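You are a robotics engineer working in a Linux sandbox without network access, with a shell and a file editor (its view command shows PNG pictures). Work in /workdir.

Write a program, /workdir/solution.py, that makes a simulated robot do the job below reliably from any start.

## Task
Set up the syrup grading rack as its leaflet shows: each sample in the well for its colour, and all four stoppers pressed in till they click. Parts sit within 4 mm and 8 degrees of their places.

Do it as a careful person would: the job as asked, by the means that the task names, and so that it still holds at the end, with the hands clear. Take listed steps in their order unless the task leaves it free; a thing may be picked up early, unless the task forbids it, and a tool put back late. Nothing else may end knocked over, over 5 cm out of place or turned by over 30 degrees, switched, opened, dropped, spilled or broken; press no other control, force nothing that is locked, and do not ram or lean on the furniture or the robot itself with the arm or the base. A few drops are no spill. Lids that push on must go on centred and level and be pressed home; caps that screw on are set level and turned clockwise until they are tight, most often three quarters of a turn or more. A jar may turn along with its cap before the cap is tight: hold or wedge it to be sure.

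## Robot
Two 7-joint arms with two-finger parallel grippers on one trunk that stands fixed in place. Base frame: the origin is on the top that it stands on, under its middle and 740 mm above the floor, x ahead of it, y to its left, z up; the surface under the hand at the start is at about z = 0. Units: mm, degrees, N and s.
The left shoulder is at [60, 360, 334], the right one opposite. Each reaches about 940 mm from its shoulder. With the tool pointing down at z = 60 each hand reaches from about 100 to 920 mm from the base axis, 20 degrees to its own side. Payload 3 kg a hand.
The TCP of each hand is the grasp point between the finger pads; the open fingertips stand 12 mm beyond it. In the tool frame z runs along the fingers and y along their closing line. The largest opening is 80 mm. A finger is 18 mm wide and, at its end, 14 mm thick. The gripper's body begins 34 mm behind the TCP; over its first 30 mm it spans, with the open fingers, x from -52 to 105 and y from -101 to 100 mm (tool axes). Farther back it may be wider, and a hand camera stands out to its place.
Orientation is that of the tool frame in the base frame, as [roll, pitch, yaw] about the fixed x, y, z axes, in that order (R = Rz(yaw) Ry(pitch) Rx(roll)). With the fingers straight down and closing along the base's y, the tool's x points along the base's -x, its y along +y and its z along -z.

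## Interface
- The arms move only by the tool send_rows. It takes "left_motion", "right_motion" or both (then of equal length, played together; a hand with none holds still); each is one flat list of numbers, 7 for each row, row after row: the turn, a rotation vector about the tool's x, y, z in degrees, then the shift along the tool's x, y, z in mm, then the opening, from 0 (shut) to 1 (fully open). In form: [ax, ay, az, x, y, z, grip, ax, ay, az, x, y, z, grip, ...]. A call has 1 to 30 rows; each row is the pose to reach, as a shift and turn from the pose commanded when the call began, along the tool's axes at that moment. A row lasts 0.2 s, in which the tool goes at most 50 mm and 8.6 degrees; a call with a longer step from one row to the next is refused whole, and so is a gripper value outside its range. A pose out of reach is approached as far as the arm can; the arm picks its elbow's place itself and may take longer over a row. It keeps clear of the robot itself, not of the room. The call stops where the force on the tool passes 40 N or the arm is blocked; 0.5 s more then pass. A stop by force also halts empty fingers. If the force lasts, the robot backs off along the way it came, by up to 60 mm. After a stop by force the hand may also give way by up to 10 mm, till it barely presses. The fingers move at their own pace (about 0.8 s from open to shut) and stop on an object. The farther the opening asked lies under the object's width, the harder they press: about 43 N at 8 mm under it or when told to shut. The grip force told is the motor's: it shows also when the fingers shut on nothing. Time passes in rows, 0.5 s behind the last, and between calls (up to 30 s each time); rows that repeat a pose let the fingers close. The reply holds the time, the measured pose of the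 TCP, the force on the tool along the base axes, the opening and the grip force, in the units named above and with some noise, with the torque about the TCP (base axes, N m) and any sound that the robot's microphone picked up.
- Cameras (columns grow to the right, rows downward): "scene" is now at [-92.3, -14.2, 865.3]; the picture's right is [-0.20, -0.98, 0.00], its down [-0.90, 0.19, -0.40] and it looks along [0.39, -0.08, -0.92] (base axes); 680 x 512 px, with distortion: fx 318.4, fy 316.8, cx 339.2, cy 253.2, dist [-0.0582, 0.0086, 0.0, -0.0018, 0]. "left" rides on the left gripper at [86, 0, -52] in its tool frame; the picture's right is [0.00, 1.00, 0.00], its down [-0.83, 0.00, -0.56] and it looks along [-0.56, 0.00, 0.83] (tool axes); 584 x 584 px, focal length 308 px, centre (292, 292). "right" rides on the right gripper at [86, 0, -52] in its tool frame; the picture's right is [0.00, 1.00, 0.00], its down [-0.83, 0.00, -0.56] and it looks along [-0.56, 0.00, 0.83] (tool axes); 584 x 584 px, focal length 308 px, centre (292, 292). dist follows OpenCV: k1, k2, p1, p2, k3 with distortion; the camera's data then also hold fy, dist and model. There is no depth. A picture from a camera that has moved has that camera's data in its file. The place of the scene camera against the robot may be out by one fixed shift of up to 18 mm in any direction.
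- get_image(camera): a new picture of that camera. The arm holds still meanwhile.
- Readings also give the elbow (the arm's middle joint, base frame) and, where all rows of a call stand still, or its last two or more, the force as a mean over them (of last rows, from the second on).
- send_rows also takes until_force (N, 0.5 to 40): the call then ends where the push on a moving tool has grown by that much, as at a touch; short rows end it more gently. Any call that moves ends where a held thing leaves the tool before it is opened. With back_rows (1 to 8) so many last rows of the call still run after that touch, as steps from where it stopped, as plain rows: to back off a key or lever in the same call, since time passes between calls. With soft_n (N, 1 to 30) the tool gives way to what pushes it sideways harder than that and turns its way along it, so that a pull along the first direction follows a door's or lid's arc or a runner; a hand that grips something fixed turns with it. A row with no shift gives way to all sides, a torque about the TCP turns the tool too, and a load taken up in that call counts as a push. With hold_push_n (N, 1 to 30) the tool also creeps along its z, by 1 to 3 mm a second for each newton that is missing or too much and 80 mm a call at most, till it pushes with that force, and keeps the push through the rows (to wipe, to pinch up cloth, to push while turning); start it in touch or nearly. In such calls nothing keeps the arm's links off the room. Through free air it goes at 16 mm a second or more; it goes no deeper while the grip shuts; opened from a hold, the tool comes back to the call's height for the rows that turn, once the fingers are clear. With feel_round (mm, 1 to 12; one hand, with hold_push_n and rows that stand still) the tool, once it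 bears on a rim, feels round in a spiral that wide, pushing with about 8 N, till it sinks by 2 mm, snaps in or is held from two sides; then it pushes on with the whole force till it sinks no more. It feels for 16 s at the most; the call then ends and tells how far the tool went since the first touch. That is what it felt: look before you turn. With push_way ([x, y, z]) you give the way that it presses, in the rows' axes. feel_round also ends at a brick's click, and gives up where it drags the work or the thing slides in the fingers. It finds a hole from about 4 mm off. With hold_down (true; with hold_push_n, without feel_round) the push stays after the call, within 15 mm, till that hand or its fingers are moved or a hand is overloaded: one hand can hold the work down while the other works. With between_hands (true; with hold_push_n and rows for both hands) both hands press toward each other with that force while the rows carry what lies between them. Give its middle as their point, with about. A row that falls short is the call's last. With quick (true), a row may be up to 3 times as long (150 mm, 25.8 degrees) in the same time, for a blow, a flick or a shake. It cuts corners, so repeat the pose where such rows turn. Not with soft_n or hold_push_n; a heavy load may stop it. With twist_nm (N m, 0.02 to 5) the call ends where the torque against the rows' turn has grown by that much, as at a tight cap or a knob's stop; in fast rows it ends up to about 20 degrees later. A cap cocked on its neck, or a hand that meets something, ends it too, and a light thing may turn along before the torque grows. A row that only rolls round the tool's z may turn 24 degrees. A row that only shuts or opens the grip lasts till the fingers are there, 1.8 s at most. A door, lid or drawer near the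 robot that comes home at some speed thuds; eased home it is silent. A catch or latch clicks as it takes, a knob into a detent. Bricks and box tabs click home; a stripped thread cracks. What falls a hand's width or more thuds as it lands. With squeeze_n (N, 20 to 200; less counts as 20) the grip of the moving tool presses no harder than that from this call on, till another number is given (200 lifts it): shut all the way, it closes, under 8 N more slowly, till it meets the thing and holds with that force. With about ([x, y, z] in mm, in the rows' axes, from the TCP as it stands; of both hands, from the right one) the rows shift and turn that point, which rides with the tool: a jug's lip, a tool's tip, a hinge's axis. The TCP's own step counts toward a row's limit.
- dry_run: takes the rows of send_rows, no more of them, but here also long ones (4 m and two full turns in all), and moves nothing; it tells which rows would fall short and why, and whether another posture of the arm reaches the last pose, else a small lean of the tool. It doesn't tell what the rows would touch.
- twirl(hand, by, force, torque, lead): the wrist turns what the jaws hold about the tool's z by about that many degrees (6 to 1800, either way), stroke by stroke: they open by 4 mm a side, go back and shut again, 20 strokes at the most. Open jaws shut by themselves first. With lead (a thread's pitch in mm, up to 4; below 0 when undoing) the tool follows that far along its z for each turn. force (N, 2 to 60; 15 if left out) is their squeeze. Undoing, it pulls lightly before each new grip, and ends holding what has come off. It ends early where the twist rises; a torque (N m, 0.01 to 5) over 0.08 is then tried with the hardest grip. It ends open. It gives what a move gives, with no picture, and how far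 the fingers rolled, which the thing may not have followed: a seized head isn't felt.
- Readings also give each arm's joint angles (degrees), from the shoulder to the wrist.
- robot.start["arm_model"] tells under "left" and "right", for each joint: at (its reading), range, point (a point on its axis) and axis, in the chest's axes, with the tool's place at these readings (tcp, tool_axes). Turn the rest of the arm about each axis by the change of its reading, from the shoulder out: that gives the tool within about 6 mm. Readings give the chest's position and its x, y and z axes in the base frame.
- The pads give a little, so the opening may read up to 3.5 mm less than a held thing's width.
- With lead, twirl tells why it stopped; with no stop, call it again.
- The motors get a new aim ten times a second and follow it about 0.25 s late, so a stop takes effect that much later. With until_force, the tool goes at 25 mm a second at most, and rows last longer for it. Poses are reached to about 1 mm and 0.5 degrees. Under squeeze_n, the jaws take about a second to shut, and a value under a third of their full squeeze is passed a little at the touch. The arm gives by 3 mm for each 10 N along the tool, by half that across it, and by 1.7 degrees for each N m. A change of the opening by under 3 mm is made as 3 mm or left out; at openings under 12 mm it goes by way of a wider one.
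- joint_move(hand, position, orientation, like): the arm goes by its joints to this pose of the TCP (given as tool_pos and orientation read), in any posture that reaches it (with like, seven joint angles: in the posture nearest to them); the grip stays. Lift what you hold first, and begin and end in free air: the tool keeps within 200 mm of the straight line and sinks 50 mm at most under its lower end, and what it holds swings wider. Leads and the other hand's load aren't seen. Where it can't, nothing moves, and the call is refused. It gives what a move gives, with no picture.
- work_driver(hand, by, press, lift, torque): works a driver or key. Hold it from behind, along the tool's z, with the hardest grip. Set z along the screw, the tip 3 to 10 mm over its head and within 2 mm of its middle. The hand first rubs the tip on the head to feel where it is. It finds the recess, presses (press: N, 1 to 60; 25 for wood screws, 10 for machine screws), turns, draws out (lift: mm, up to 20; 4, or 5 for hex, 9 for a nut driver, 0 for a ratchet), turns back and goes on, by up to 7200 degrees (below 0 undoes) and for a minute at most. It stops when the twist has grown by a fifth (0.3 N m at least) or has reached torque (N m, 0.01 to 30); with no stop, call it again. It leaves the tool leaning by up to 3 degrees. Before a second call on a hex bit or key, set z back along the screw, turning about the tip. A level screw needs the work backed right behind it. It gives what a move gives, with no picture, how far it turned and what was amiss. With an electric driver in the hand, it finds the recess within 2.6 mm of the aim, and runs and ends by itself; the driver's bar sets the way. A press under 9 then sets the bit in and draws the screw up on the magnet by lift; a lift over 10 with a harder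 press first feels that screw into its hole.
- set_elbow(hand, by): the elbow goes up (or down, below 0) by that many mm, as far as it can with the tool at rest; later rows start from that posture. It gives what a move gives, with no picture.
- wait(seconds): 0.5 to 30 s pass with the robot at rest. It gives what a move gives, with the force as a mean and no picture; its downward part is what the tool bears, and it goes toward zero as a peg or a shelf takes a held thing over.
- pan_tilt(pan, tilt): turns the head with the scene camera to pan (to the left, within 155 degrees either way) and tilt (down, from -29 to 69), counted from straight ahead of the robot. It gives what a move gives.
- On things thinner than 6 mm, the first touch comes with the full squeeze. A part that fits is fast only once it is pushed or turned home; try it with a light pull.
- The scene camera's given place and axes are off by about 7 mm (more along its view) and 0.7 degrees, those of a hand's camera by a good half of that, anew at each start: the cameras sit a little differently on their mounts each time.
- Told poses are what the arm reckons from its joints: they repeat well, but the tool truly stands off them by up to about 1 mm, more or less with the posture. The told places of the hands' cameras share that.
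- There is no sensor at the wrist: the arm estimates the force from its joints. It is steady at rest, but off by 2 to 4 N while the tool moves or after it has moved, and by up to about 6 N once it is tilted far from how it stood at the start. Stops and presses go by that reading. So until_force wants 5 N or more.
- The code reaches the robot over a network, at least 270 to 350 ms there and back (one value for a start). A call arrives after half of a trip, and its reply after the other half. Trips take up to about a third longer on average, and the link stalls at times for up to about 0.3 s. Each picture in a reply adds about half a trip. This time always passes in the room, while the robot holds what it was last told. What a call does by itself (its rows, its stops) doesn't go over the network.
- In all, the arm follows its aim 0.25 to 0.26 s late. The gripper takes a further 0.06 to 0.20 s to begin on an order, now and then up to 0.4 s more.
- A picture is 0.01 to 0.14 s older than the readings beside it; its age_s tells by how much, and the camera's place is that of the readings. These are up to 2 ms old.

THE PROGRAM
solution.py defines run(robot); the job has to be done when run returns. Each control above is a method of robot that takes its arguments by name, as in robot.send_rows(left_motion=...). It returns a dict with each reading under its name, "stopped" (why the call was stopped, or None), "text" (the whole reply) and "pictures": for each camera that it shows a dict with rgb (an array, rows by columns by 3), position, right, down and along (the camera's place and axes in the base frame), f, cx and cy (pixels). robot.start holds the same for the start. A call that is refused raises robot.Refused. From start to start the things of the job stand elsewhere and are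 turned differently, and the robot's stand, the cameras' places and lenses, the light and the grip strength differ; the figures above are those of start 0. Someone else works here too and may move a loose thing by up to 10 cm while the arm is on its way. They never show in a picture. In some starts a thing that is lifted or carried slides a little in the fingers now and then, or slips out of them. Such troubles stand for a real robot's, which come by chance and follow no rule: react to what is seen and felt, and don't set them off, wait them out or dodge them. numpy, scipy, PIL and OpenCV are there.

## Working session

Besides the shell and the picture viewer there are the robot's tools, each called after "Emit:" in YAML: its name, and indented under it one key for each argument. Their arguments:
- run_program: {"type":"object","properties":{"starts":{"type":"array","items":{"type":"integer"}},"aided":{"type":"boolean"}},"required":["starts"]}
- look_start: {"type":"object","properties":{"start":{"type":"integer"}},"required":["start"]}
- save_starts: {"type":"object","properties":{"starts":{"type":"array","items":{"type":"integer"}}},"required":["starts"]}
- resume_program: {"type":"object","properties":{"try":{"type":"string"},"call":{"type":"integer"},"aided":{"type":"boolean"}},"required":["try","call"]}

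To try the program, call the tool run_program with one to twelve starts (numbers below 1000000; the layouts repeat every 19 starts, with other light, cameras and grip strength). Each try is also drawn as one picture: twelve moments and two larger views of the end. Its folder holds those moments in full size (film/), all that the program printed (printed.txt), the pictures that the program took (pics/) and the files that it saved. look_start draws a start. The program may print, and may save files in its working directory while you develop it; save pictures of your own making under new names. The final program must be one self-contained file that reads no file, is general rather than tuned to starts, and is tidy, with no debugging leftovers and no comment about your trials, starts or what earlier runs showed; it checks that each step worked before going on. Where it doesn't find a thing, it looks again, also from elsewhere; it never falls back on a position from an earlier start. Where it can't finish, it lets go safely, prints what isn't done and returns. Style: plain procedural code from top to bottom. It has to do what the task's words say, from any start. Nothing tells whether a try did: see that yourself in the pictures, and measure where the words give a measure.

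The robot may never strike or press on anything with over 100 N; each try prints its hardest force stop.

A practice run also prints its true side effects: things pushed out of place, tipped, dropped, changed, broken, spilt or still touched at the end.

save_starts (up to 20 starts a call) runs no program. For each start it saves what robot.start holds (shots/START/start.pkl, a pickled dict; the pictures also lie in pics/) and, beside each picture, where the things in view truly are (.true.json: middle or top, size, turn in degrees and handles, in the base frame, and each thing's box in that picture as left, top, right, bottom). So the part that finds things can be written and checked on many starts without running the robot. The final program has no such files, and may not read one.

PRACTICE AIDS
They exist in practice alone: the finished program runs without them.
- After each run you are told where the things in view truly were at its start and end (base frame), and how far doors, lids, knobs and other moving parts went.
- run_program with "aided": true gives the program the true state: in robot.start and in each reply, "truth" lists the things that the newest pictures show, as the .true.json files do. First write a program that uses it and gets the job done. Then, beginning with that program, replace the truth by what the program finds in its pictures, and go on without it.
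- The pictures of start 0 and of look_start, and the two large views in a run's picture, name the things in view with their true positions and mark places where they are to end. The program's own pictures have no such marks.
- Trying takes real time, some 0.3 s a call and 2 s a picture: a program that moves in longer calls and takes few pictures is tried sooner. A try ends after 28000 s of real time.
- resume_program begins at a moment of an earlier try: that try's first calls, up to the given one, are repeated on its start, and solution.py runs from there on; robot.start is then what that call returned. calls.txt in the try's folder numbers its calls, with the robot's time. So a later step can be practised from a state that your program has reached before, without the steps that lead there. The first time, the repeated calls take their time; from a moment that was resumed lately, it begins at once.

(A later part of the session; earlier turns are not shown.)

```bash
cd /workdir; cat src/10_head.py src/20_geom.py src/25_shapes.py src/30_motion.py
```

```text
"""Sets up the syrup grading rack: four samples, four stoppers, the hydrometer, the backing plate.

Units are mm, degrees and N. A tool pose is a place with a heading (the way that the hand camera faces), a lean
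about the closing line (above 0 with the camera side up) and a roll (above 0 with the left finger down).
"""
from itertools import cycle, permutations, product
from types import SimpleNamespace as Record

import cv2
import numpy as np
from scipy.spatial.transform import Rotation

HANDS = ("left", "right")
UP = np.array([0.0, 0.0, 1.0])
HIGH = 320.0  # a height of the TCP that clears everything on the table
PARKED = np.array([20.0, -42.0, 0.0, 72.0, 0.0, 90.0, -45.0])  # joint angles of an arm put away, high up

# The rack in its own frame: x runs from the golden well to the round hole, y toward the slot.
RACK_TOP, RACK_FLOOR, RACK_HALF = 40.0, 16.0, (135.0, 40.0)
WELLS, WELL_HALF = [(-105.0, -12.0), (-50.0, -12.0), (5.0, -12.0), (60.0, -12.0)], 15.8
HOLE, HOLE_RADIUS = (112.0, -12.0), 8.6
SLOT, SLOT_HALF = (-22.5, 27.0), (101.2, 2.6)

# A stopper's origin is the middle of its cap; that of the other things is the middle of their foot.
SAMPLE_TOP, CAP_HALF, STOPPER_FOOT, TRAY_FLOOR = 73.0, 6.5, 16.5, 6.0
DARK_RED = (1.0, -2.5, 1.0)  # weights for the logarithms of red, green and blue that set a cap apart from wood


# ---------------------------------------------------------------- geometry

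def turn(axis, degrees):
    return Rotation.from_euler(axis, degrees, degrees=True).as_matrix()


def spin(vector):
    return Rotation.from_rotvec(vector, degrees=True).as_matrix()


def spin_of(matrix):
    return Rotation.from_matrix(matrix).as_rotvec(degrees=True)


def tool_axes(heading, lean, roll=0.0):
    return turn("ZYX", (heading, 180.0 + lean, roll))


def tool_pose(place, heading, lean=0.0, roll=0.0):
    return np.r_[place, heading, lean, roll]


def wrap(angle, period=360.0):
    return (angle + period / 2) % period - period / 2


def length(vector):
    return np.linalg.norm(vector, axis=-1)


def unit(vector):
    return vector / np.maximum(length(vector), 1e-9)[..., None]


def bearing(vector):
    return np.degrees(np.arctan2(vector[..., 1], vector[..., 0]))


def way(degrees):
    angle = np.radians(degrees)
    return np.stack([np.cos(angle), np.sin(angle), 0 * angle], -1)


def placed(pose, points):
    """Points of a level thing with the pose (x, y, z, yaw), in the base frame."""
    return np.asarray(points, float) @ turn("z", pose[3]).T + pose[:3]


def corners(low, high):
    return np.array([[x, y, z] for x in (low[0], high[0]) for y in (low[1], high[1])
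                     for z in (low[2], high[2])], float)


def line_marks(start, end, count):
    """Marks along an edge: rows of a point and the edge's direction there."""
    start, end = np.array(start, float), np.array(end, float)
    share = (np.arange(count)[:, None] + 0.5) / count
    return np.hstack([start + share * (end - start), np.tile(unit(end - start), (count, 1))])


def ring_marks(x, y, z, radius, count):
    angles = (np.arange(count) + 0.5) * 360.0 / count
    return np.hstack([radius * way(angles) + [x, y, z], way(angles + 90)])


def frame_marks(x, y, z, half_x, half_y, pitch, inset=1.5):
    """Marks round a level rectangle, counter-clockwise."""
    sides = []
    for angle, out, half in ((0, half_x, half_y), (90, half_y, half_x), (180, half_x, half_y), (270, half_y, half_x)):
        middle, along = np.array([x, y, z]) + out * way(angle), (half - inset) * way(angle + 90)
        sides.append(line_marks(middle - along, middle + along, max(2, int(2 * half / pitch))))
    return np.vstack(sides)


def moved_marks(marks, axes, origin):
    return np.hstack([marks[:, :3] @ axes.T + origin, marks[:, 3:6] @ axes.T])


# ---------------------------------------------------------------- things

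def lathe(profile, count=24):
    """Vertices of a body of revolution from (radius, z) pairs."""
    return np.vstack([radius * way(np.arange(count) * 360.0 / count) + z * UP for radius, z in profile])


def skin(low, high, pitch):
    """Points all over the faces of a box."""
    ticks = [np.linspace(a, b, max(2, int((b - a) / pitch) + 2)) for a, b in zip(low, high)]
    grid = np.stack(np.meshgrid(*ticks), -1).reshape(-1, 3)
    return grid[((grid == low) | (grid == high)).any(1)]


def rod(radius, low, high, pitch=5.0, count=12):
    return lathe([(radius, z) for z in np.linspace(low, high, int((high - low) / pitch) + 2)], count)


def leaflet_face():
    across, up = np.meshgrid(np.linspace(-210, 210, 43), np.linspace(0, 1, 29))
    return np.stack([across, 123 * up, 265 * up], -1).reshape(-1, 3)


def tray_points():
    rim = frame_marks(0, -3, 12, 114, 99, 5, 0)[:, :3]
    sockets = [lathe([(11, 14)], 8) + [x, -63, 0] for x in (-72, -24, 24, 72)]
    clips = [skin((x - 12, 55, 6), (x + 12, 75, 20), 8) for x in (-70, 70)]
    return np.vstack([rim, rim - [0, 0, 6], rod(12, 6, 30)] + sockets + clips)


CLOUDS = {
    "rack": skin((-137, -42, 0), (137, 42, RACK_TOP), 8),
    "sample": np.vstack([skin((-15, -15, 0), (15, 15, 54), 6), rod(9.8, 57, 73), [[0, 0, 73]]]),
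    "stopper": np.vstack([rod(11.5, -6.5, 6.5), rod(5.5, -16.5, -9, count=6), [[0, 0, 6.5]]]),
    "hydrometer": np.vstack([rod(8, 0, 62, count=8), rod(4, 66, 131, 4, 4)]),
    "plate": skin((-100, -2, 0), (100, 2, 90), 7),
    "leaflet": leaflet_face(),
    "tray": tray_points(),
}


def new_thing(kind, origin, axes=np.eye(3)):
    return Record(kind=kind, origin=np.array(origin, float), axes=axes, well=0,
                  in_rack=False, pressed=False, home=False)


def cloud_of(thing):
    return CLOUDS[thing.kind] @ thing.axes.T + thing.origin


def obstacles(job, arm, without=None):
    """Points on everything that is known to stand in an arm's way."""
    load = arm.load and arm.load.thing
    clouds = [cloud_of(thing) for thing in job.things if thing is not without and thing is not load]
    return np.vstack(clouds + [job.clutter, job.body] + [other.at_rest for other in job.arms if other is not arm])


def hand_boxes(opening):
    """The hand as boxes (low, high) in the tool frame: fingers, body, lead, camera and wrist."""
    boxes = []
    for half_x, inner, outer, low, high in ((9.5, 0, 15, -6, 12), (10, 2, 21, -18, -6), (11, 6, 27, -34, -18)):
        boxes.append([(-half_x, opening / 2 + inner, low), (half_x, opening / 2 + outer, high)])
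        boxes.append([(-half_x, -opening / 2 - outer, low), (half_x, -opening / 2 - inner, high)])
    boxes += [[(-23, -102, -60), (23, 102, -34)], [(-32, -102, -150), (32, 102, -60)],
              [(-53, -17, -97), (-23, 17, -48)], [(23, -9, -106), (80, 9, -70)],
              [(70, -17, -97), (110, 17, -48)], [(-46, -46, -260), (46, 46, -100)]]
    return np.array(boxes, float)


GUARD = np.array([[(-57.0, -20.0, -97.0), (0.0, 20.0, -34.0)]])  # what the robot adds to the hand to guard itself


def box_gap(boxes, origin, axes, points, table=2.0):
    """The least distance (up to 30) from boxes that ride with a tool to the points; below 0 if they meet the table."""
    middle, half = boxes.mean(1), (boxes[:, 1] - boxes[:, 0]) / 2
    if (origin[2] + middle @ axes[2] - half @ np.abs(axes[2])).min() < table:
        return -1.0
    local = (points - origin) @ axes
    local = local[((local > boxes[:, 0].min(0) - 30) & (local < boxes[:, 1].max(0) + 30)).all(1)]
    out = np.abs(local[:, None] - middle) - half
    return (length(np.maximum(out, 0)) + np.minimum(out.max(-1), 0)).min(initial=30.0)


def robot_points(arms):
    """The arms' feet and columns with the margin that the robot keeps from them, and the foot of the mast."""
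    foot = lathe([(90 if 55 < z < 125 else 86, z) for z in range(0, 140, 12)], 48)
    column = lathe([(84, z) for z in range(150, 280, 16)], 32)
    return np.vstack([foot + arm.shoulder + [9, -4 * arm.side, 0] for arm in arms]
                     + [column + arm.shoulder for arm in arms] + [skin((-90, -60, 0), (80, 60, 120), 15)])


def parked_points(arm):
    """The shoulder and the upper arm of a parked arm."""
    _, _, hinges, axes = forward(arm, PARKED)
    ball = lathe([(62 * np.cos(angle), 62 * np.sin(angle)) for angle in np.linspace(-1.3, 1.3, 7)], 14)
    middles = [hinges[1] + along * axes[1] for along in (-68, -34, 0, 34, 68)]
    middles += [hinges[1] + share * (hinges[3] - hinges[1]) for share in (0.2, 0.4, 0.6)]
    return np.vstack([ball + middle for middle in middles])

# ---------------------------------------------------------------- arms

class Setback(Exception):
    """A step didn't work out as planned."""


def new_arm(start, hand):
    model, chest = start["arm_model"][hand], np.array(start["chest position"])
    axes = unit(np.array(model["axis"], float))
    cross = np.array([np.cross(np.eye(3), axis) for axis in axes])
    points = np.array(model["point"], float) + chest
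    arm = Record(hand=hand, side=1 if hand == "left" else -1, zero=np.array(model["at"], float),
                 limits=np.array(model["range"], float), points=points, axes=axes, cross=cross,
                 shoulder=points[0] * [1, 1, 0], tcp=np.array(model["tcp"], float) + chest,
                 tool=Rotation.from_matrix(np.array(model["tool_axes"], float).T).as_matrix(),
                 opening=80.0, load=None, mount=np.zeros(6), heading=None, parked=False)
    arm.at_rest = parked_points(arm)
    return arm


def forward(arm, joints):
    """The tool's place and axes, and each joint's point and axis, at these joint angles."""
    angles = np.radians(joints - arm.zero)[:, None, None]
    steps = np.eye(3) + np.sin(angles) * arm.cross + (1 - np.cos(angles)) * (arm.cross @ arm.cross)
    rotation, shift, points, axes = np.eye(3), np.zeros(3), np.empty((7, 3)), np.empty((7, 3))
    for i in range(7):
        points[i], axes[i] = rotation @ arm.points[i] + shift, rotation @ arm.axes[i]
        rotation = rotation @ steps[i]
        shift = points[i] - rotation @ arm.points[i]
    return rotation @ arm.tcp + shift, rotation @ arm.tool, points, axes


def joints_toward(arm, joints, pose):
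    """The joint angles nearest to these that reach a pose close by, as the arm itself picks them."""
    goal = tool_axes(*pose[3:])
    for _ in range(3):
        tcp, tool, hinges, axes = forward(arm, joints)
        skew = goal @ tool.T - tool @ goal.T
        error = np.r_[(pose[:3] - tcp) / 300, skew[2, 1] / 2, skew[0, 2] / 2, skew[1, 0] / 2]
        jacobian = np.vstack([np.cross(axes, tcp - hinges).T / 300, axes.T])
        joints = joints + np.degrees(jacobian.T @ np.linalg.solve(jacobian @ jacobian.T + 1e-4 * np.eye(6), error))
    return joints, length(error) < 0.01


def spare_range(arm, joints):
    """Degrees left to the nearest joint limit, or to a straight elbow."""
    return min(np.minimum(joints - arm.limits[:, 0], arm.limits[:, 1] - joints).min(), joints[3] - 36)


def links_clear(arm, joints, points):
    hinges = forward(arm, joints)[2]
    forearm = hinges[3] + np.linspace(0, 1, 7)[:, None] * (hinges[4] - hinges[3])
    tall = points[points[:, 2] > forearm[:, 2].min() - 85]
    return forearm[:, 2].min() > 90 and length(tall[:, None] - forearm).min(initial=99) > 70


def posture_after(arm, joints, poses, points, spare=2.0):
    """The joint angles after these poses, or None where a joint runs out or the forearm meets something."""
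    for pose in poses:
        before = joints
        joints, reached = joints_toward(arm, joints, pose)
        if not reached or spare_range(arm, joints) < spare or np.abs(joints - before).max() > 35 \
                or not links_clear(arm, joints, points):
            return None
    return joints


def least_spare(arm, joints, poses):
    """The spare range at the tightest of these poses."""
    return min(spare_range(arm, joints := joints_toward(arm, joints, pose)[0]) for pose in poses)


def natural_joints(arm, pose):
    """The posture with the elbow up that reaches a pose, or None."""
    pose = headings_for(arm, pose)
    facing = bearing(pose[:3] - arm.shoulder)
    joints = np.array([-arm.side * facing, 15, 0, 130, 0, 35, arm.side * (pose[3] - facing)])
    start = tool_pose(forward(arm, joints)[0], pose[3])
    for share in np.linspace(0, 1, 7)[1:]:
        joints, reached = joints_toward(arm, joints, start + share * (pose - start))
    return joints if reached and spare_range(arm, joints) > 3 else None


def tool_now(job, arm):
    return np.array(job.now[arm.hand + "_tool_pos"], float), turn("xyz", job.now[arm.hand + "_orientation"])


def joints_now(job, arm):
    return np.array(job.now[arm.hand + "_joint angles"], float)


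def width_now(job, arm):
    return job.now[arm.hand + "_grip_width"]


def pose_now(job, arm, near=None):
    """The measured pose, its heading counted on through whole turns."""
    place, axes = tool_now(job, arm)
    near = arm.heading if near is None else near
    near = bearing(place - arm.shoulder) + arm.side * joints_now(job, arm)[6] if near is None else near
    lean, roll = np.degrees([np.arcsin(axes[2, 0]), np.arctan2(-axes[2, 1], -axes[2, 2])])
    return tool_pose(place, near + wrap(bearing(-axes[:, 0]) - near), lean, roll)


def shifted(pose, shift):
    return pose + tool_pose(shift, 0.0)


def leg(start, end, pace=40.0):
    """Poses from start to end that begin and end gently, at most pace mm apart."""
    change = end - start
    rows = max(length(change[:3]) / pace, length(change[3:]) / 7.5)
    count = int(np.ceil(rows * 1.2)) + (rows > 1)
    weights = np.minimum(1.0, 0.5 * np.minimum(np.arange(count) + 1, count - np.arange(count)))
    return [start + share * change for share in np.cumsum(weights) / weights.sum()] if count else [end]


def route(arm, start, end, height, timing):
    """Up to a height, across while keeping off the shoulder, and down. The hand turns early, on the way or late."""
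    top = max(height, start[2], end[2])
    first, last = np.r_[start[:2], top, start[3:]], np.r_[end[:2], top, end[3:]]
    middle = {"early": np.r_[first[:3], last[3:]], "late": np.r_[last[:3], first[3:]]}.get(timing)
    stops = [start, first, last, end] if middle is None else [start, first, middle, last, end]
    poses = []
    for a, b in zip(stops, stops[1:]):
        if np.abs(a - b).max() < 0.05:
            continue
        near = [min(length(pose[:2] - arm.shoulder[:2]), 350.0) for pose in (a, b)]
        for pose in leg(a, b, 36.0):
            share = length(pose[:2] - a[:2]) / max(length(b[:2] - a[:2]), 1e-6)
            out = pose[:2] - arm.shoulder[:2]
            pose[:2] += unit(out) * max(0.0, near[0] + share * (near[1] - near[0]) - length(out))
            before = poses[-1] if poses else start
            poses += list(np.linspace(before, pose, 2 + int(length(pose[:3] - before[:3]) / 42))[1:])
    return poses or [end]


def headings_for(arm, pose):
    """The pose with its heading put into the range of the arm's last joint."""
    facing = bearing(pose[:3] - arm.shoulder)
    middle = facing + arm.side * arm.limits[6].mean()
    return np.r_[pose[:3], middle + wrap(pose[3] - middle), pose[4:]]


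def gap_at(boxes, pose, points):
    return box_gap(boxes, pose[:3], tool_axes(*pose[3:]), points)


def find_route(arm, joints, start, end, points, boxes, spare=2.0):
    """The lowest route that the joints can follow and that clears everything: (poses, joints at its end)."""
    end = headings_for(arm, end)
    under = -min((corners(*box) @ tool_axes(*pose[3:])[2]).min() for box in boxes for pose in (start, end))
    near = length(end[:2] - start[:2]) < 100 and abs(end[3] - start[3]) < 30
    for clear in (30.0, 65.0, 90.0, 120.0, 150.0, 210.0, 300.0)[0 if near else 2:]:
        for timing in ("along", "late", "early"):
            poses = route(arm, start, end, clear + max(under, 12.0), timing)
            crossing = [pose for pose in poses
                        if min(np.abs(at_height(pose - other, 0.0)).max() for other in (start, end)) > 1]
            if all(gap_at(boxes, pose, points) > 14 for pose in crossing):
                reached = posture_after(arm, joints, poses, points, spare)
                if reached is not None:
                    return poses, reached
    return None, None


def rows_for(job, arm, poses):
    place, axes = tool_now(job, arm)
    rows = [np.r_[spin_of(axes.T @ tool_axes(*pose[3:])), axes.T @ (pose[:3] - place), arm.opening / 80]
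            for pose in poses]
    return {arm.hand + "_motion": [float(value) for value in np.concatenate(rows)]}


def send(job, arm, poses, **options):
    """Plays poses in one call and returns why it was stopped, if it was."""
    try:
        job.now = job.robot.send_rows(**rows_for(job, arm, poses), **options)
    except job.robot.Refused as refusal:
        raise Setback(f"a move of the {arm.hand} arm was refused: {refusal}")
    job.clicked |= "snap" in job.now["text"]
    arm.heading, arm.parked = pose_now(job, arm, poses[len(poses) // 2][3])[3], False
    return job.now["stopped"]


def is_at(job, arm, pose, within):
    return length(tool_now(job, arm)[0] - pose[:3]) < within


def follow(job, arm, poses):
    """Plays a path through free air."""
    calls = -(-len(poses) // 22)
    for part in np.array_split(np.array(poses), calls):
        stopped = send(job, arm, list(part))
        if stopped or not is_at(job, arm, part[-1], 6):
            raise Setback(f"the {arm.hand} arm didn't get to {part[-1].round()} ({stopped})")


def go_straight(job, arm, pose, pace=40.0):
    follow(job, arm, leg(pose_now(job, arm), pose, pace))


def reachable(job, arm, poses):
    """Asks the robot whether the arm gets through these poses from where it is."""
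    steps = unit(np.diff([pose_now(job, arm), *poses], axis=0))
    bends = np.r_[length(np.diff(steps, axis=0)), 9.0] + 0.1 * (np.arange(len(poses)) % 6 == 5)
    keep = np.sort(np.argsort(-bends)[:30])
    try:
        return "fall short" not in job.robot.dry_run(**rows_for(job, arm, [poses[i] for i in keep]))["text"]
    except job.robot.Refused:
        return False


def load_box(hold):
    cloud = CLOUDS[hold.thing.kind] @ hold.axes.T + hold.origin
    return np.array([[cloud.min(0), cloud.max(0)]])


def carried_boxes(arm):
    """The hand's boxes, and one round its load."""
    if arm.load is None:
        return hand_boxes(max(arm.opening, 30.0))
    return np.concatenate([hand_boxes(max(arm.load.width, 30.0)), load_box(arm.load)])


def at_height(pose, height):
    return np.r_[pose[:2], height, pose[3:]]


def rise(job, arm, height):
    """Straight up, as far as the arm gets."""
    pose = pose_now(job, arm)
    if pose[2] < height - 2:
        send(job, arm, leg(pose, at_height(pose, height)))


def swing_is_clear(job, arm, start, end):
    points, boxes = obstacles(job, arm), hand_boxes(80.0)
    for share in np.linspace(0, 1, 16)[1:]:
        joints = start + share * (end - start)
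        tcp, tool = forward(arm, joints)[:2]
        if tcp[2] < 200 or box_gap(boxes, tcp, tool, points) < 20 or not links_clear(arm, joints, points):
            return False
    return True


def joint_move(job, arm, joints):
    tcp, tool = forward(arm, joints)[:2]
    orientation = Rotation.from_matrix(tool).as_euler("xyz", degrees=True)
    try:
        job.now = job.robot.joint_move(hand=arm.hand, position=tcp.tolist(), orientation=orientation.tolist(),
                                       like=joints.tolist())
    except job.robot.Refused as refusal:
        raise Setback(f"the {arm.hand} arm can't swing to {tcp.round()}: {refusal}")
    arm.heading, arm.parked = None, False
    if job.now["stopped"]:
        raise Setback(f"the {arm.hand} arm was stopped in a swing: {job.now['stopped']}")


def swing(job, arm, joints):
    """Takes the empty hand by the joints to a posture high over the table."""
    for height in (HIGH, HIGH + 70, HIGH + 140):
        rise(job, arm, height)
        if swing_is_clear(job, arm, joints_now(job, arm), joints):
            break
    start = joints_now(job, arm)
    try:
        joint_move(job, arm, joints)
    except Setback:
        if job.now["stopped"]:
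            raise
        for share in (0.33, 0.67, 1.0):
            joint_move(job, arm, start + share * (joints - start))


def swung(job, arm, joints):
    """Swings the arm to a posture and tells if the robot had a way there."""
    try:
        swing(job, arm, joints)
    except Setback:
        if job.now["stopped"]:
            raise
        return False
    return True


def park(job, arm):
    """Puts the arm away over its own shoulder."""
    if not arm.parked:
        swing(job, arm, PARKED)
        arm.parked = True


def make_room(job, arm):
    for other in job.arms:
        if other is not arm:
            park(job, other)


def posture_above(job, arm, pose, joints):
    """The posture high over a pose from which the arm comes down to it with these joint angles."""
    pose = headings_for(arm, pose)
    points, boxes = obstacles(job, arm), hand_boxes(30.0)
    for height in (HIGH, HIGH - 50, HIGH - 100):
        poses = leg(pose, at_height(pose, max(height, pose[2])))
        above = posture_after(arm, joints, poses, points)
        if above is not None and gap_at(boxes, poses[-1], points) > 25:
            return above
    return None


def route_to(job, arm, pose):
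    """A route from where the hand is, if need be one that leaves the joints little to spare."""
    where = (arm, joints_now(job, arm), pose_now(job, arm), pose, obstacles(job, arm), carried_boxes(arm))
    poses, joints = find_route(*where, 5.0)
    return find_route(*where, 0.5) if poses is None else (poses, joints)


def travel(job, arm, pose):
    """Brings the hand to a pose over whatever stands about."""
    poses, _ = route_to(job, arm, pose)
    if poses is None:
        raise Setback(f"the {arm.hand} arm has no way to {pose.round()}")
    follow(job, arm, poses)


def bring_hand(job, arm, pose):
    """Brings the empty hand to a pose, in a natural posture."""
    make_room(job, arm)
    joints = natural_joints(arm, pose)
    above = None if joints is None else posture_above(job, arm, pose, joints)
    if above is None:
        raise Setback(f"the {arm.hand} arm can't reach {pose.round()}")
    poses, after = route_to(job, arm, pose)
    if poses is None or np.abs(after - joints).max() > 25:
        swing(job, arm, above)
        poses = leg(pose_now(job, arm), headings_for(arm, pose))
    follow(job, arm, poses)


def set_opening(job, arm, opening):
    arm.opening = opening
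    job.now = job.robot.send_rows(**{arm.hand + "_motion": [0.0] * 6 + [opening / 80]})
```

```bash
cd /workdir; cat src/80_job.py
```

```text
# ---------------------------------------------------------------- moving one part

def close_looks(job, plan):
    """Comes down to a thing and takes pictures of it from a few sides, the last from right over its grasp."""
    arm, hover, views = plan.arm, plan.out[-1], []
    points, boxes = obstacles(job, arm), hand_boxes(plan.opening)
    go_straight(job, arm, hover)
    round_it = [tool_pose(height * UP, angle) for height in (45, 110) for angle in (40, -40, 22, -22)]
    over_it = [tool_pose(ahead * way(hover[3]) + height * UP, 0) for ahead, height in ((80, 40), (60, 90), (0, 70))]
    for changes in [round_it] + [over_it] * (plan.hold.thing.kind != "plate"):
        for change in changes:
            poses = leg(hover, hover + change)
            if all(gap_at(boxes, pose, points) > 6 for pose in poses) \
                    and posture_after(arm, joints_now(job, arm), poses, points) is not None \
                    and reachable(job, arm, poses):
                follow(job, arm, poses)
                views.append(look(job, arm))
                go_straight(job, arm, hover)
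                break
    return views + [look(job, arm)]


def relocate(job, thing, views):
    """Updates a thing's pose from close pictures."""
    sights = sights_of(thing, views, job.things)
    if thing.in_rack:
        found = fit_in_rack(job, thing, views)
    elif thing.kind == "stopper":
        found = fit_stopper(thing, sights, 4)
    elif tilt_of(thing) > 15:
        found = fit_fallen(thing, sights)
        found.axes = tipped(bearing(found.axes[:, 2]), tilt_of(found))  # the fingers will roll it square
    else:
        found = fit(thing, sights, SPREADS[thing.kind], (4, 2.5, 1.5, 1.2))
    if found.score < (0.48 if thing.kind == "stopper" and not thing.in_rack else 0.35) or found.support[-1] < 0.2:
        job.doubted.append(thing.origin)
        raise Setback(f"the {thing.kind} isn't at {thing.origin.round()}")
    thing.origin, thing.axes = found.origin, found.axes


def check_neighbours(job, thing, views):
    """Makes sure that the loose things round a thing still stand where they were."""
    for other in job.things:
        loose = other.kind in COUNTS and not other.in_rack
        if loose and other is not thing and length(other.origin - thing.origin) < 200:
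            sights = plain_sights(other, views, job.things, 0.7)
            if sights and fit(other, sights, SPREADS[other.kind], (3, 2, 1.2)).support.max() < 0.2:
                raise Setback(f"the {other.kind} isn't at {other.origin.round()} any more")


def feasible(job, plan):
    return reachable(job, plan.arm, plan.out[::-1] + plan.out[1:] + plan.carry)


def prepare(job, wanted, wary):
    """Brings a hand over a thing, or over one that is in its way, and returns a plan that suits what it sees there."""
    views = []
    for _ in range(10):
        plan = plan_for(job, wanted)
        arm, thing = plan.arm, plan.hold.thing
        make_room(job, arm)
        if swung(job, arm, plan.above) and feasible(job, plan):
            set_opening(job, arm, plan.opening)
            views = views[-3:] + close_looks(job, plan)
            relocate(job, thing, views)
            if wary:
                check_neighbours(job, thing, views)
            plan = best_transfer(job, thing, plan.settings_for, plan.search.replace("coarse", "fine"), plan)
            if plan is None:
                continue
            arm.opening = plan.opening
            if feasible(job, plan):
                return plan
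        job.tried.append((arm, plan.grasp))
    raise Setback(f"no grasp of the {wanted.kind} is in reach")


def holding(job, arm):
    return arm.load is not None and width_now(job, arm) > arm.load.width / 2


def take(job, plan):
    """Grasps a thing and lifts it. If that fails, the hand leaves by the way it came."""
    arm, thing = plan.arm, plan.hold.thing
    start = shifted(plan.grasp, 18 * UP)
    way_in = [pose for pose in plan.out[::-1] if pose[2] > start[2]] + [start]
    send(job, arm, leg(pose_now(job, arm), plan.out[-1]) + way_in)
    if is_at(job, arm, start, 6):
        send(job, arm, leg(start, plan.grasp, 4.0), until_force=10)
    if is_at(job, arm, plan.grasp, 2.5):
        set_opening(job, arm, 0.0)
    if arm.opening > 0 or not -2.5 < plan.width - width_now(job, arm) < (13 if plan.search == "sweep" else 4.5):
        set_opening(job, arm, plan.opening)
        follow(job, arm, [pose for pose in plan.out[:-1] if pose[2] > pose_now(job, arm)[2]] + plan.out[-1:])
        raise Setback(f"the fingers didn't get hold of the {thing.kind}")
    arm.load, plan.hold.width = plan.hold, width_now(job, arm)
    thing.in_rack = thing.home = False
    follow(job, arm, plan.out[1:])


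def look_at_load(job, arm):
    """Takes a picture with the load in the hand, and heeds it if the load has slid. Returns the picture."""
    view, hold, thing = look(job, arm), arm.load, arm.load.thing
    if not holding(job, arm):
        raise Setback(f"the {thing.kind} slipped out of the fingers")
    thing.origin, thing.axes = view.place + view.tool @ hold.origin, view.tool @ hold.axes
    sights, pad = plain_sights(thing, [view], [], 0.55), view.place + 3 * view.tool[:, 2]
    if sights and thing.kind != "plate":
        frame = np.array([np.cross(view.tool[:, 1], UP), view.tool[:, 1], UP]).T
        kept = fit(thing, sights, [0.7, 0.3, 0.7, 0.01, 0.7, 0.01], (2, 1.2), frame)
        by_neck = thing.kind == "sample" and width_now(job, arm) < hold.width - 3
        slides = product((0, 4), (0, 20, -20, 45, -45, 90, -90, 180)) if thing.kind == "stopper" else \
            product(np.arange(0, 21, 4) + 16 * by_neck, (0, 7, -7, 15, -15))
        guesses = [new_thing(thing.kind, pad + swivel @ (thing.origin - pad) - drop * UP, swivel @ thing.axes)
                   for drop, swivel in ((drop, spin(angle * frame[:, 1])) for drop, angle in slides)]
        slid = best_of(fit(guess, sights, [1.5, 0.3, 1.5, 0.01, 5, 0.01], (3, 2, 1.2), frame) for guess in guesses)
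        if by_neck or slid.score > kept.score + (0.08 if thing.kind == "stopper" else 0.15):
            thing.origin, thing.axes, hold.width = slid.origin, slid.axes, width_now(job, arm)
            hold.origin, hold.axes = view.tool.T @ (thing.origin - view.place) * [1, 0, 1], view.tool.T @ thing.axes
    return view


def setting_near(job, arm, pose):
    """The tool pose next to this one that seats the load."""
    settings = [setting for setting, _ in settings_in_rack(job, arm.load)]
    if not settings:
        raise Setback(f"the {arm.load.thing.kind} has turned in the fingers")
    setting = min(settings, key=lambda setting: abs(wrap(setting[3] - pose[3])))
    return np.r_[setting[:3], pose[3] + wrap(setting[3] - pose[3]), setting[4:]]


def lower(job, arm, height, force, pace=2.5):
    """Straight down to a height of the TCP, or till the push has grown by a force."""
    pose = pose_now(job, arm)
    send(job, arm, leg(pose, at_height(pose, height), max(pace, (pose[2] - height) / 23)), until_force=force)


def feel_round(job, arm):
    """Pushes straight down and feels round for an opening."""
    down = -UP @ tool_now(job, arm)[1]
    send(job, arm, [pose_now(job, arm)] * 3, hold_push_n=10, feel_round=4, push_way=down.tolist())


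def insert(job, arm, setting, depth):
    """Lowers the load into its seat, feeling for the opening if it meets the rim. Tells if it went in.

    The camera sees the plate edge on and misses a slide in the fingers, so the plate may stop higher than planned.
    """
    def share_left():
        return (pose_now(job, arm)[2] - setting[2]) / depth

    lower(job, arm, setting[2] - 8, 7)
    at_touch = share_left()
    if at_touch > 0.62 and holding(job, arm):
        feel_round(job, arm)
        if 2.5 / depth < share_left() < max(0.8, at_touch - 0.2):
            lower(job, arm, setting[2] - 8, 7)
    return share_left() < (max(0.85, at_touch - 0.75) if arm.load.thing.kind == "plate" else 0.62)


def release(job, arm):
    """Opens the fingers a little and lifts them off."""
    set_opening(job, arm, min(80.0, arm.load.width + 12))
    arm.load = None
    rise(job, arm, pose_now(job, arm)[2] + 60)


def press_stopper(job, arm, stopper):
    """Presses a stopper with the shut fingertips till it clicks."""
    points = obstacles(job, arm, stopper)
    top = stopper.origin + (CAP_HALF + tips_below(0)) * UP
    poses = [tool_pose(top, pose_now(job, arm)[3] + angle) for angle in (0, 45, -45, 90, -90, 180)]
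    pose = min(poses, key=lambda pose: pose_cost(pose, 0.0, points) + posture_cost(arm, natural_joints(arm, pose)))
    set_opening(job, arm, 0.0)
    bring_hand(job, arm, shifted(pose, 30 * UP))
    lower(job, arm, pose[2] - 4, 6)
    lower(job, arm, pose[2] - 16, 27, 1.0)
    rise(job, arm, pose[2] + 60)


def hover_at_seat(job, arm, setting, depth):
    """Carries the load to just over its seat. The plate, which would hide its slot, waits beside it if it can."""
    hover = shifted(setting, (depth + 24) * UP)
    beside = shifted(hover, 40 * job.rack.axes[:, 1])
    if arm.load.thing.kind == "plate" and gap_at(carried_boxes(arm), beside, obstacles(job, arm)) > 14 \
            and route_to(job, arm, beside)[0] is not None:
        hover = beside
    travel(job, arm, hover)


def put_in_rack(job, arm, setting):
    """Carries the load to its seat, puts it in and checks it."""
    thing = arm.load.thing
    depth = STOPPER_FOOT - CAP_HALF if thing.kind == "stopper" else RACK_TOP - RACK_FLOOR
    for _ in range(3):
        hover_at_seat(job, arm, setting, depth)
        rack = fit_rack(job, job.rack, [look_at_load(job, arm)])
        if rack.score < 0.3:
            raise Setback("the rack isn't where it was")
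        move_rack(job, rack)
        setting, job.clicked = setting_near(job, arm, setting), False
        go_straight(job, arm, shifted(setting, (depth + 16) * UP), 10.0)
        if insert(job, arm, setting, depth):
            break
        rise(job, arm, setting[2] + depth + 24)
    else:
        raise Setback(f"the {thing.kind} doesn't go in")
    if thing.kind == "stopper" and not job.clicked:
        lower(job, arm, pose_now(job, arm)[2] - 12, 22, 1.5)
    release(job, arm)
    thing.origin, thing.axes, thing.in_rack = seat_of(job, thing.kind, thing.well), job.rack.axes, True
    if thing.kind == "stopper" and not job.clicked:
        press_stopper(job, arm, thing)
    thing.pressed = job.clicked or thing.kind != "stopper"
    if thing.kind != "stopper":
        set_opening(job, arm, 60.0)
    if thing.kind == "plate":
        go_straight(job, arm, shifted(pose_now(job, arm), 70 * UP - 60 * job.rack.axes[:, 1]))
    if not check_seat(job, thing, [look(job, arm)]) or not thing.home:
        raise Setback(f"the {thing.kind} isn't home")


def put_down(job, arm, pose):
    """Sets the load down by touch, about at a pose."""
    travel(job, arm, shifted(pose, 30 * UP))
    lower(job, arm, pose[2] - 10, 5)
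    if pose_now(job, arm)[2] > pose[2] + 12 and holding(job, arm):
        raise Setback(f"the {arm.load.thing.kind} doesn't get down at {pose[:2].round()}")
    release(job, arm)


def places_for_load(job, arm):
    """Where to put the load away, the best first: bare places, unless it is the plate, and where it was taken."""
    points, pick = obstacles(job, arm), Record(width=arm.load.width, grasp=pose_now(job, arm))
    settings = settings_on_table(job, arm.load) if arm.load.thing.kind in ("sample", "stopper") else []
    return [pose for _, pose in ranked_settings(arm, pick, settings, points, {})[:6]] + [arm.load.taken_at]


def put_away(job, arm):
    """Sets down what a hand holds, at worst right where it is."""
    rise(job, arm, pose_now(job, arm)[2] + 40)
    for pose in places_for_load(job, arm):
        try:
            if holding(job, arm):
                return put_down(job, arm, pose)
        except Setback as setback:
            print("looking for another place:", setback)
    if holding(job, arm):
        lower(job, arm, tips_below(pose_now(job, arm)[4]) + 2, 5)
        release(job, arm)


def let_go(job):
    """Puts away what a hand still holds, and takes both hands up."""
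    for arm in job.arms:
        try:
            if holding(job, arm):
                put_away(job, arm)
            arm.load = None
            if not arm.parked:
                rise(job, arm, HIGH)
        except Setback as setback:
            print(setback)


def do_step(job, kind, well, wary):
    """Puts one part into its seat, or one that is hard to take onto a better place."""
    loose = [thing for thing in job.things if thing.kind == kind and not thing.home
             and (thing.well == well or kind == "stopper" and not thing.in_rack)]
    if not loose:
        raise Setback(f"no {kind} for it is in sight")
    thing = max(loose, key=lambda thing: 1000 * thing.in_rack - tilt_of(thing)
                + min(200.0, length(job.body[:, :2] - thing.origin[:2]).min()))
    thing.well = well
    plan = prepare(job, thing, wary)
    job.tried.append((plan.arm, plan.grasp))
    take(job, plan)
    if plan.settings_for is settings_in_rack:
        put_in_rack(job, plan.arm, plan.setting)
    else:
        put_down(job, plan.arm, plan.setting)
        look_round(job)


# ---------------------------------------------------------------- the job

GRADES = ("golden", "amber", "dark", "very dark")
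STEPS = ([("sample", well, f"the {grade} sample") for well, grade in enumerate(GRADES)]
         + [("stopper", well, f"the stopper of the {grade} sample") for well, grade in enumerate(GRADES)]
         + [("hydrometer", 0, "the hydrometer"), ("plate", 0, "the backing plate")])
TRIES = (10, 14, 18)  # for each step, up to the end of each round


def open_steps(job):
    return [step for step in STEPS if at_home(job, *step[:2]) is None]


def next_step(job, tries, limit):
    """The first open step that has tries left. A stopper has to wait for its sample."""
    return next((step for step in open_steps(job)
                 if tries[step] < limit and (step[0] != "stopper" or at_home(job, "sample", step[1]))), None)


def work(job):
    """Takes the leaflet's steps in order and looks round after each setback. Each round ends with a check of all."""
    tries = dict.fromkeys(STEPS, 0)
    for limit in TRIES:
        while step := next_step(job, tries, limit):
            tries[step], before = tries[step] + 1, job.now
            try:
                do_step(job, *step[:2], wary=tries[step] == 1)
            except Setback as setback:
                print(f"{step[2]}: {setback}")
                tries[step] += 3 * (job.now is before)  # with nothing to try, only a few more looks are of use
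                let_go(job)
                look_round(job)
        look_round(job)
        if not open_steps(job):
            return


def run(robot):
    arms = [new_arm(robot.start, hand) for hand in HANDS]
    job = Record(robot=robot, now=robot.start, arms=arms, body=robot_points(arms), things=[], rack=None,
                 hues=HUES.copy(), clutter=np.zeros((0, 3)), bare=[], tried=[], doubted=[], clicked=False,
                 elsewhere=cycle(SHIFTS))
    for shift in [0] + SHIFTS:
        try:
            views = get_bearings(job, shift)
        except Setback as setback:
            print("looking again:", setback)
        else:
            look_round(job, views)
            work(job)
            break
    let_go(job)
    undone = [name for _, _, name in open_steps(job)]
    print("not done: " + ", ".join(undone) if undone else "the rack is set up")
```

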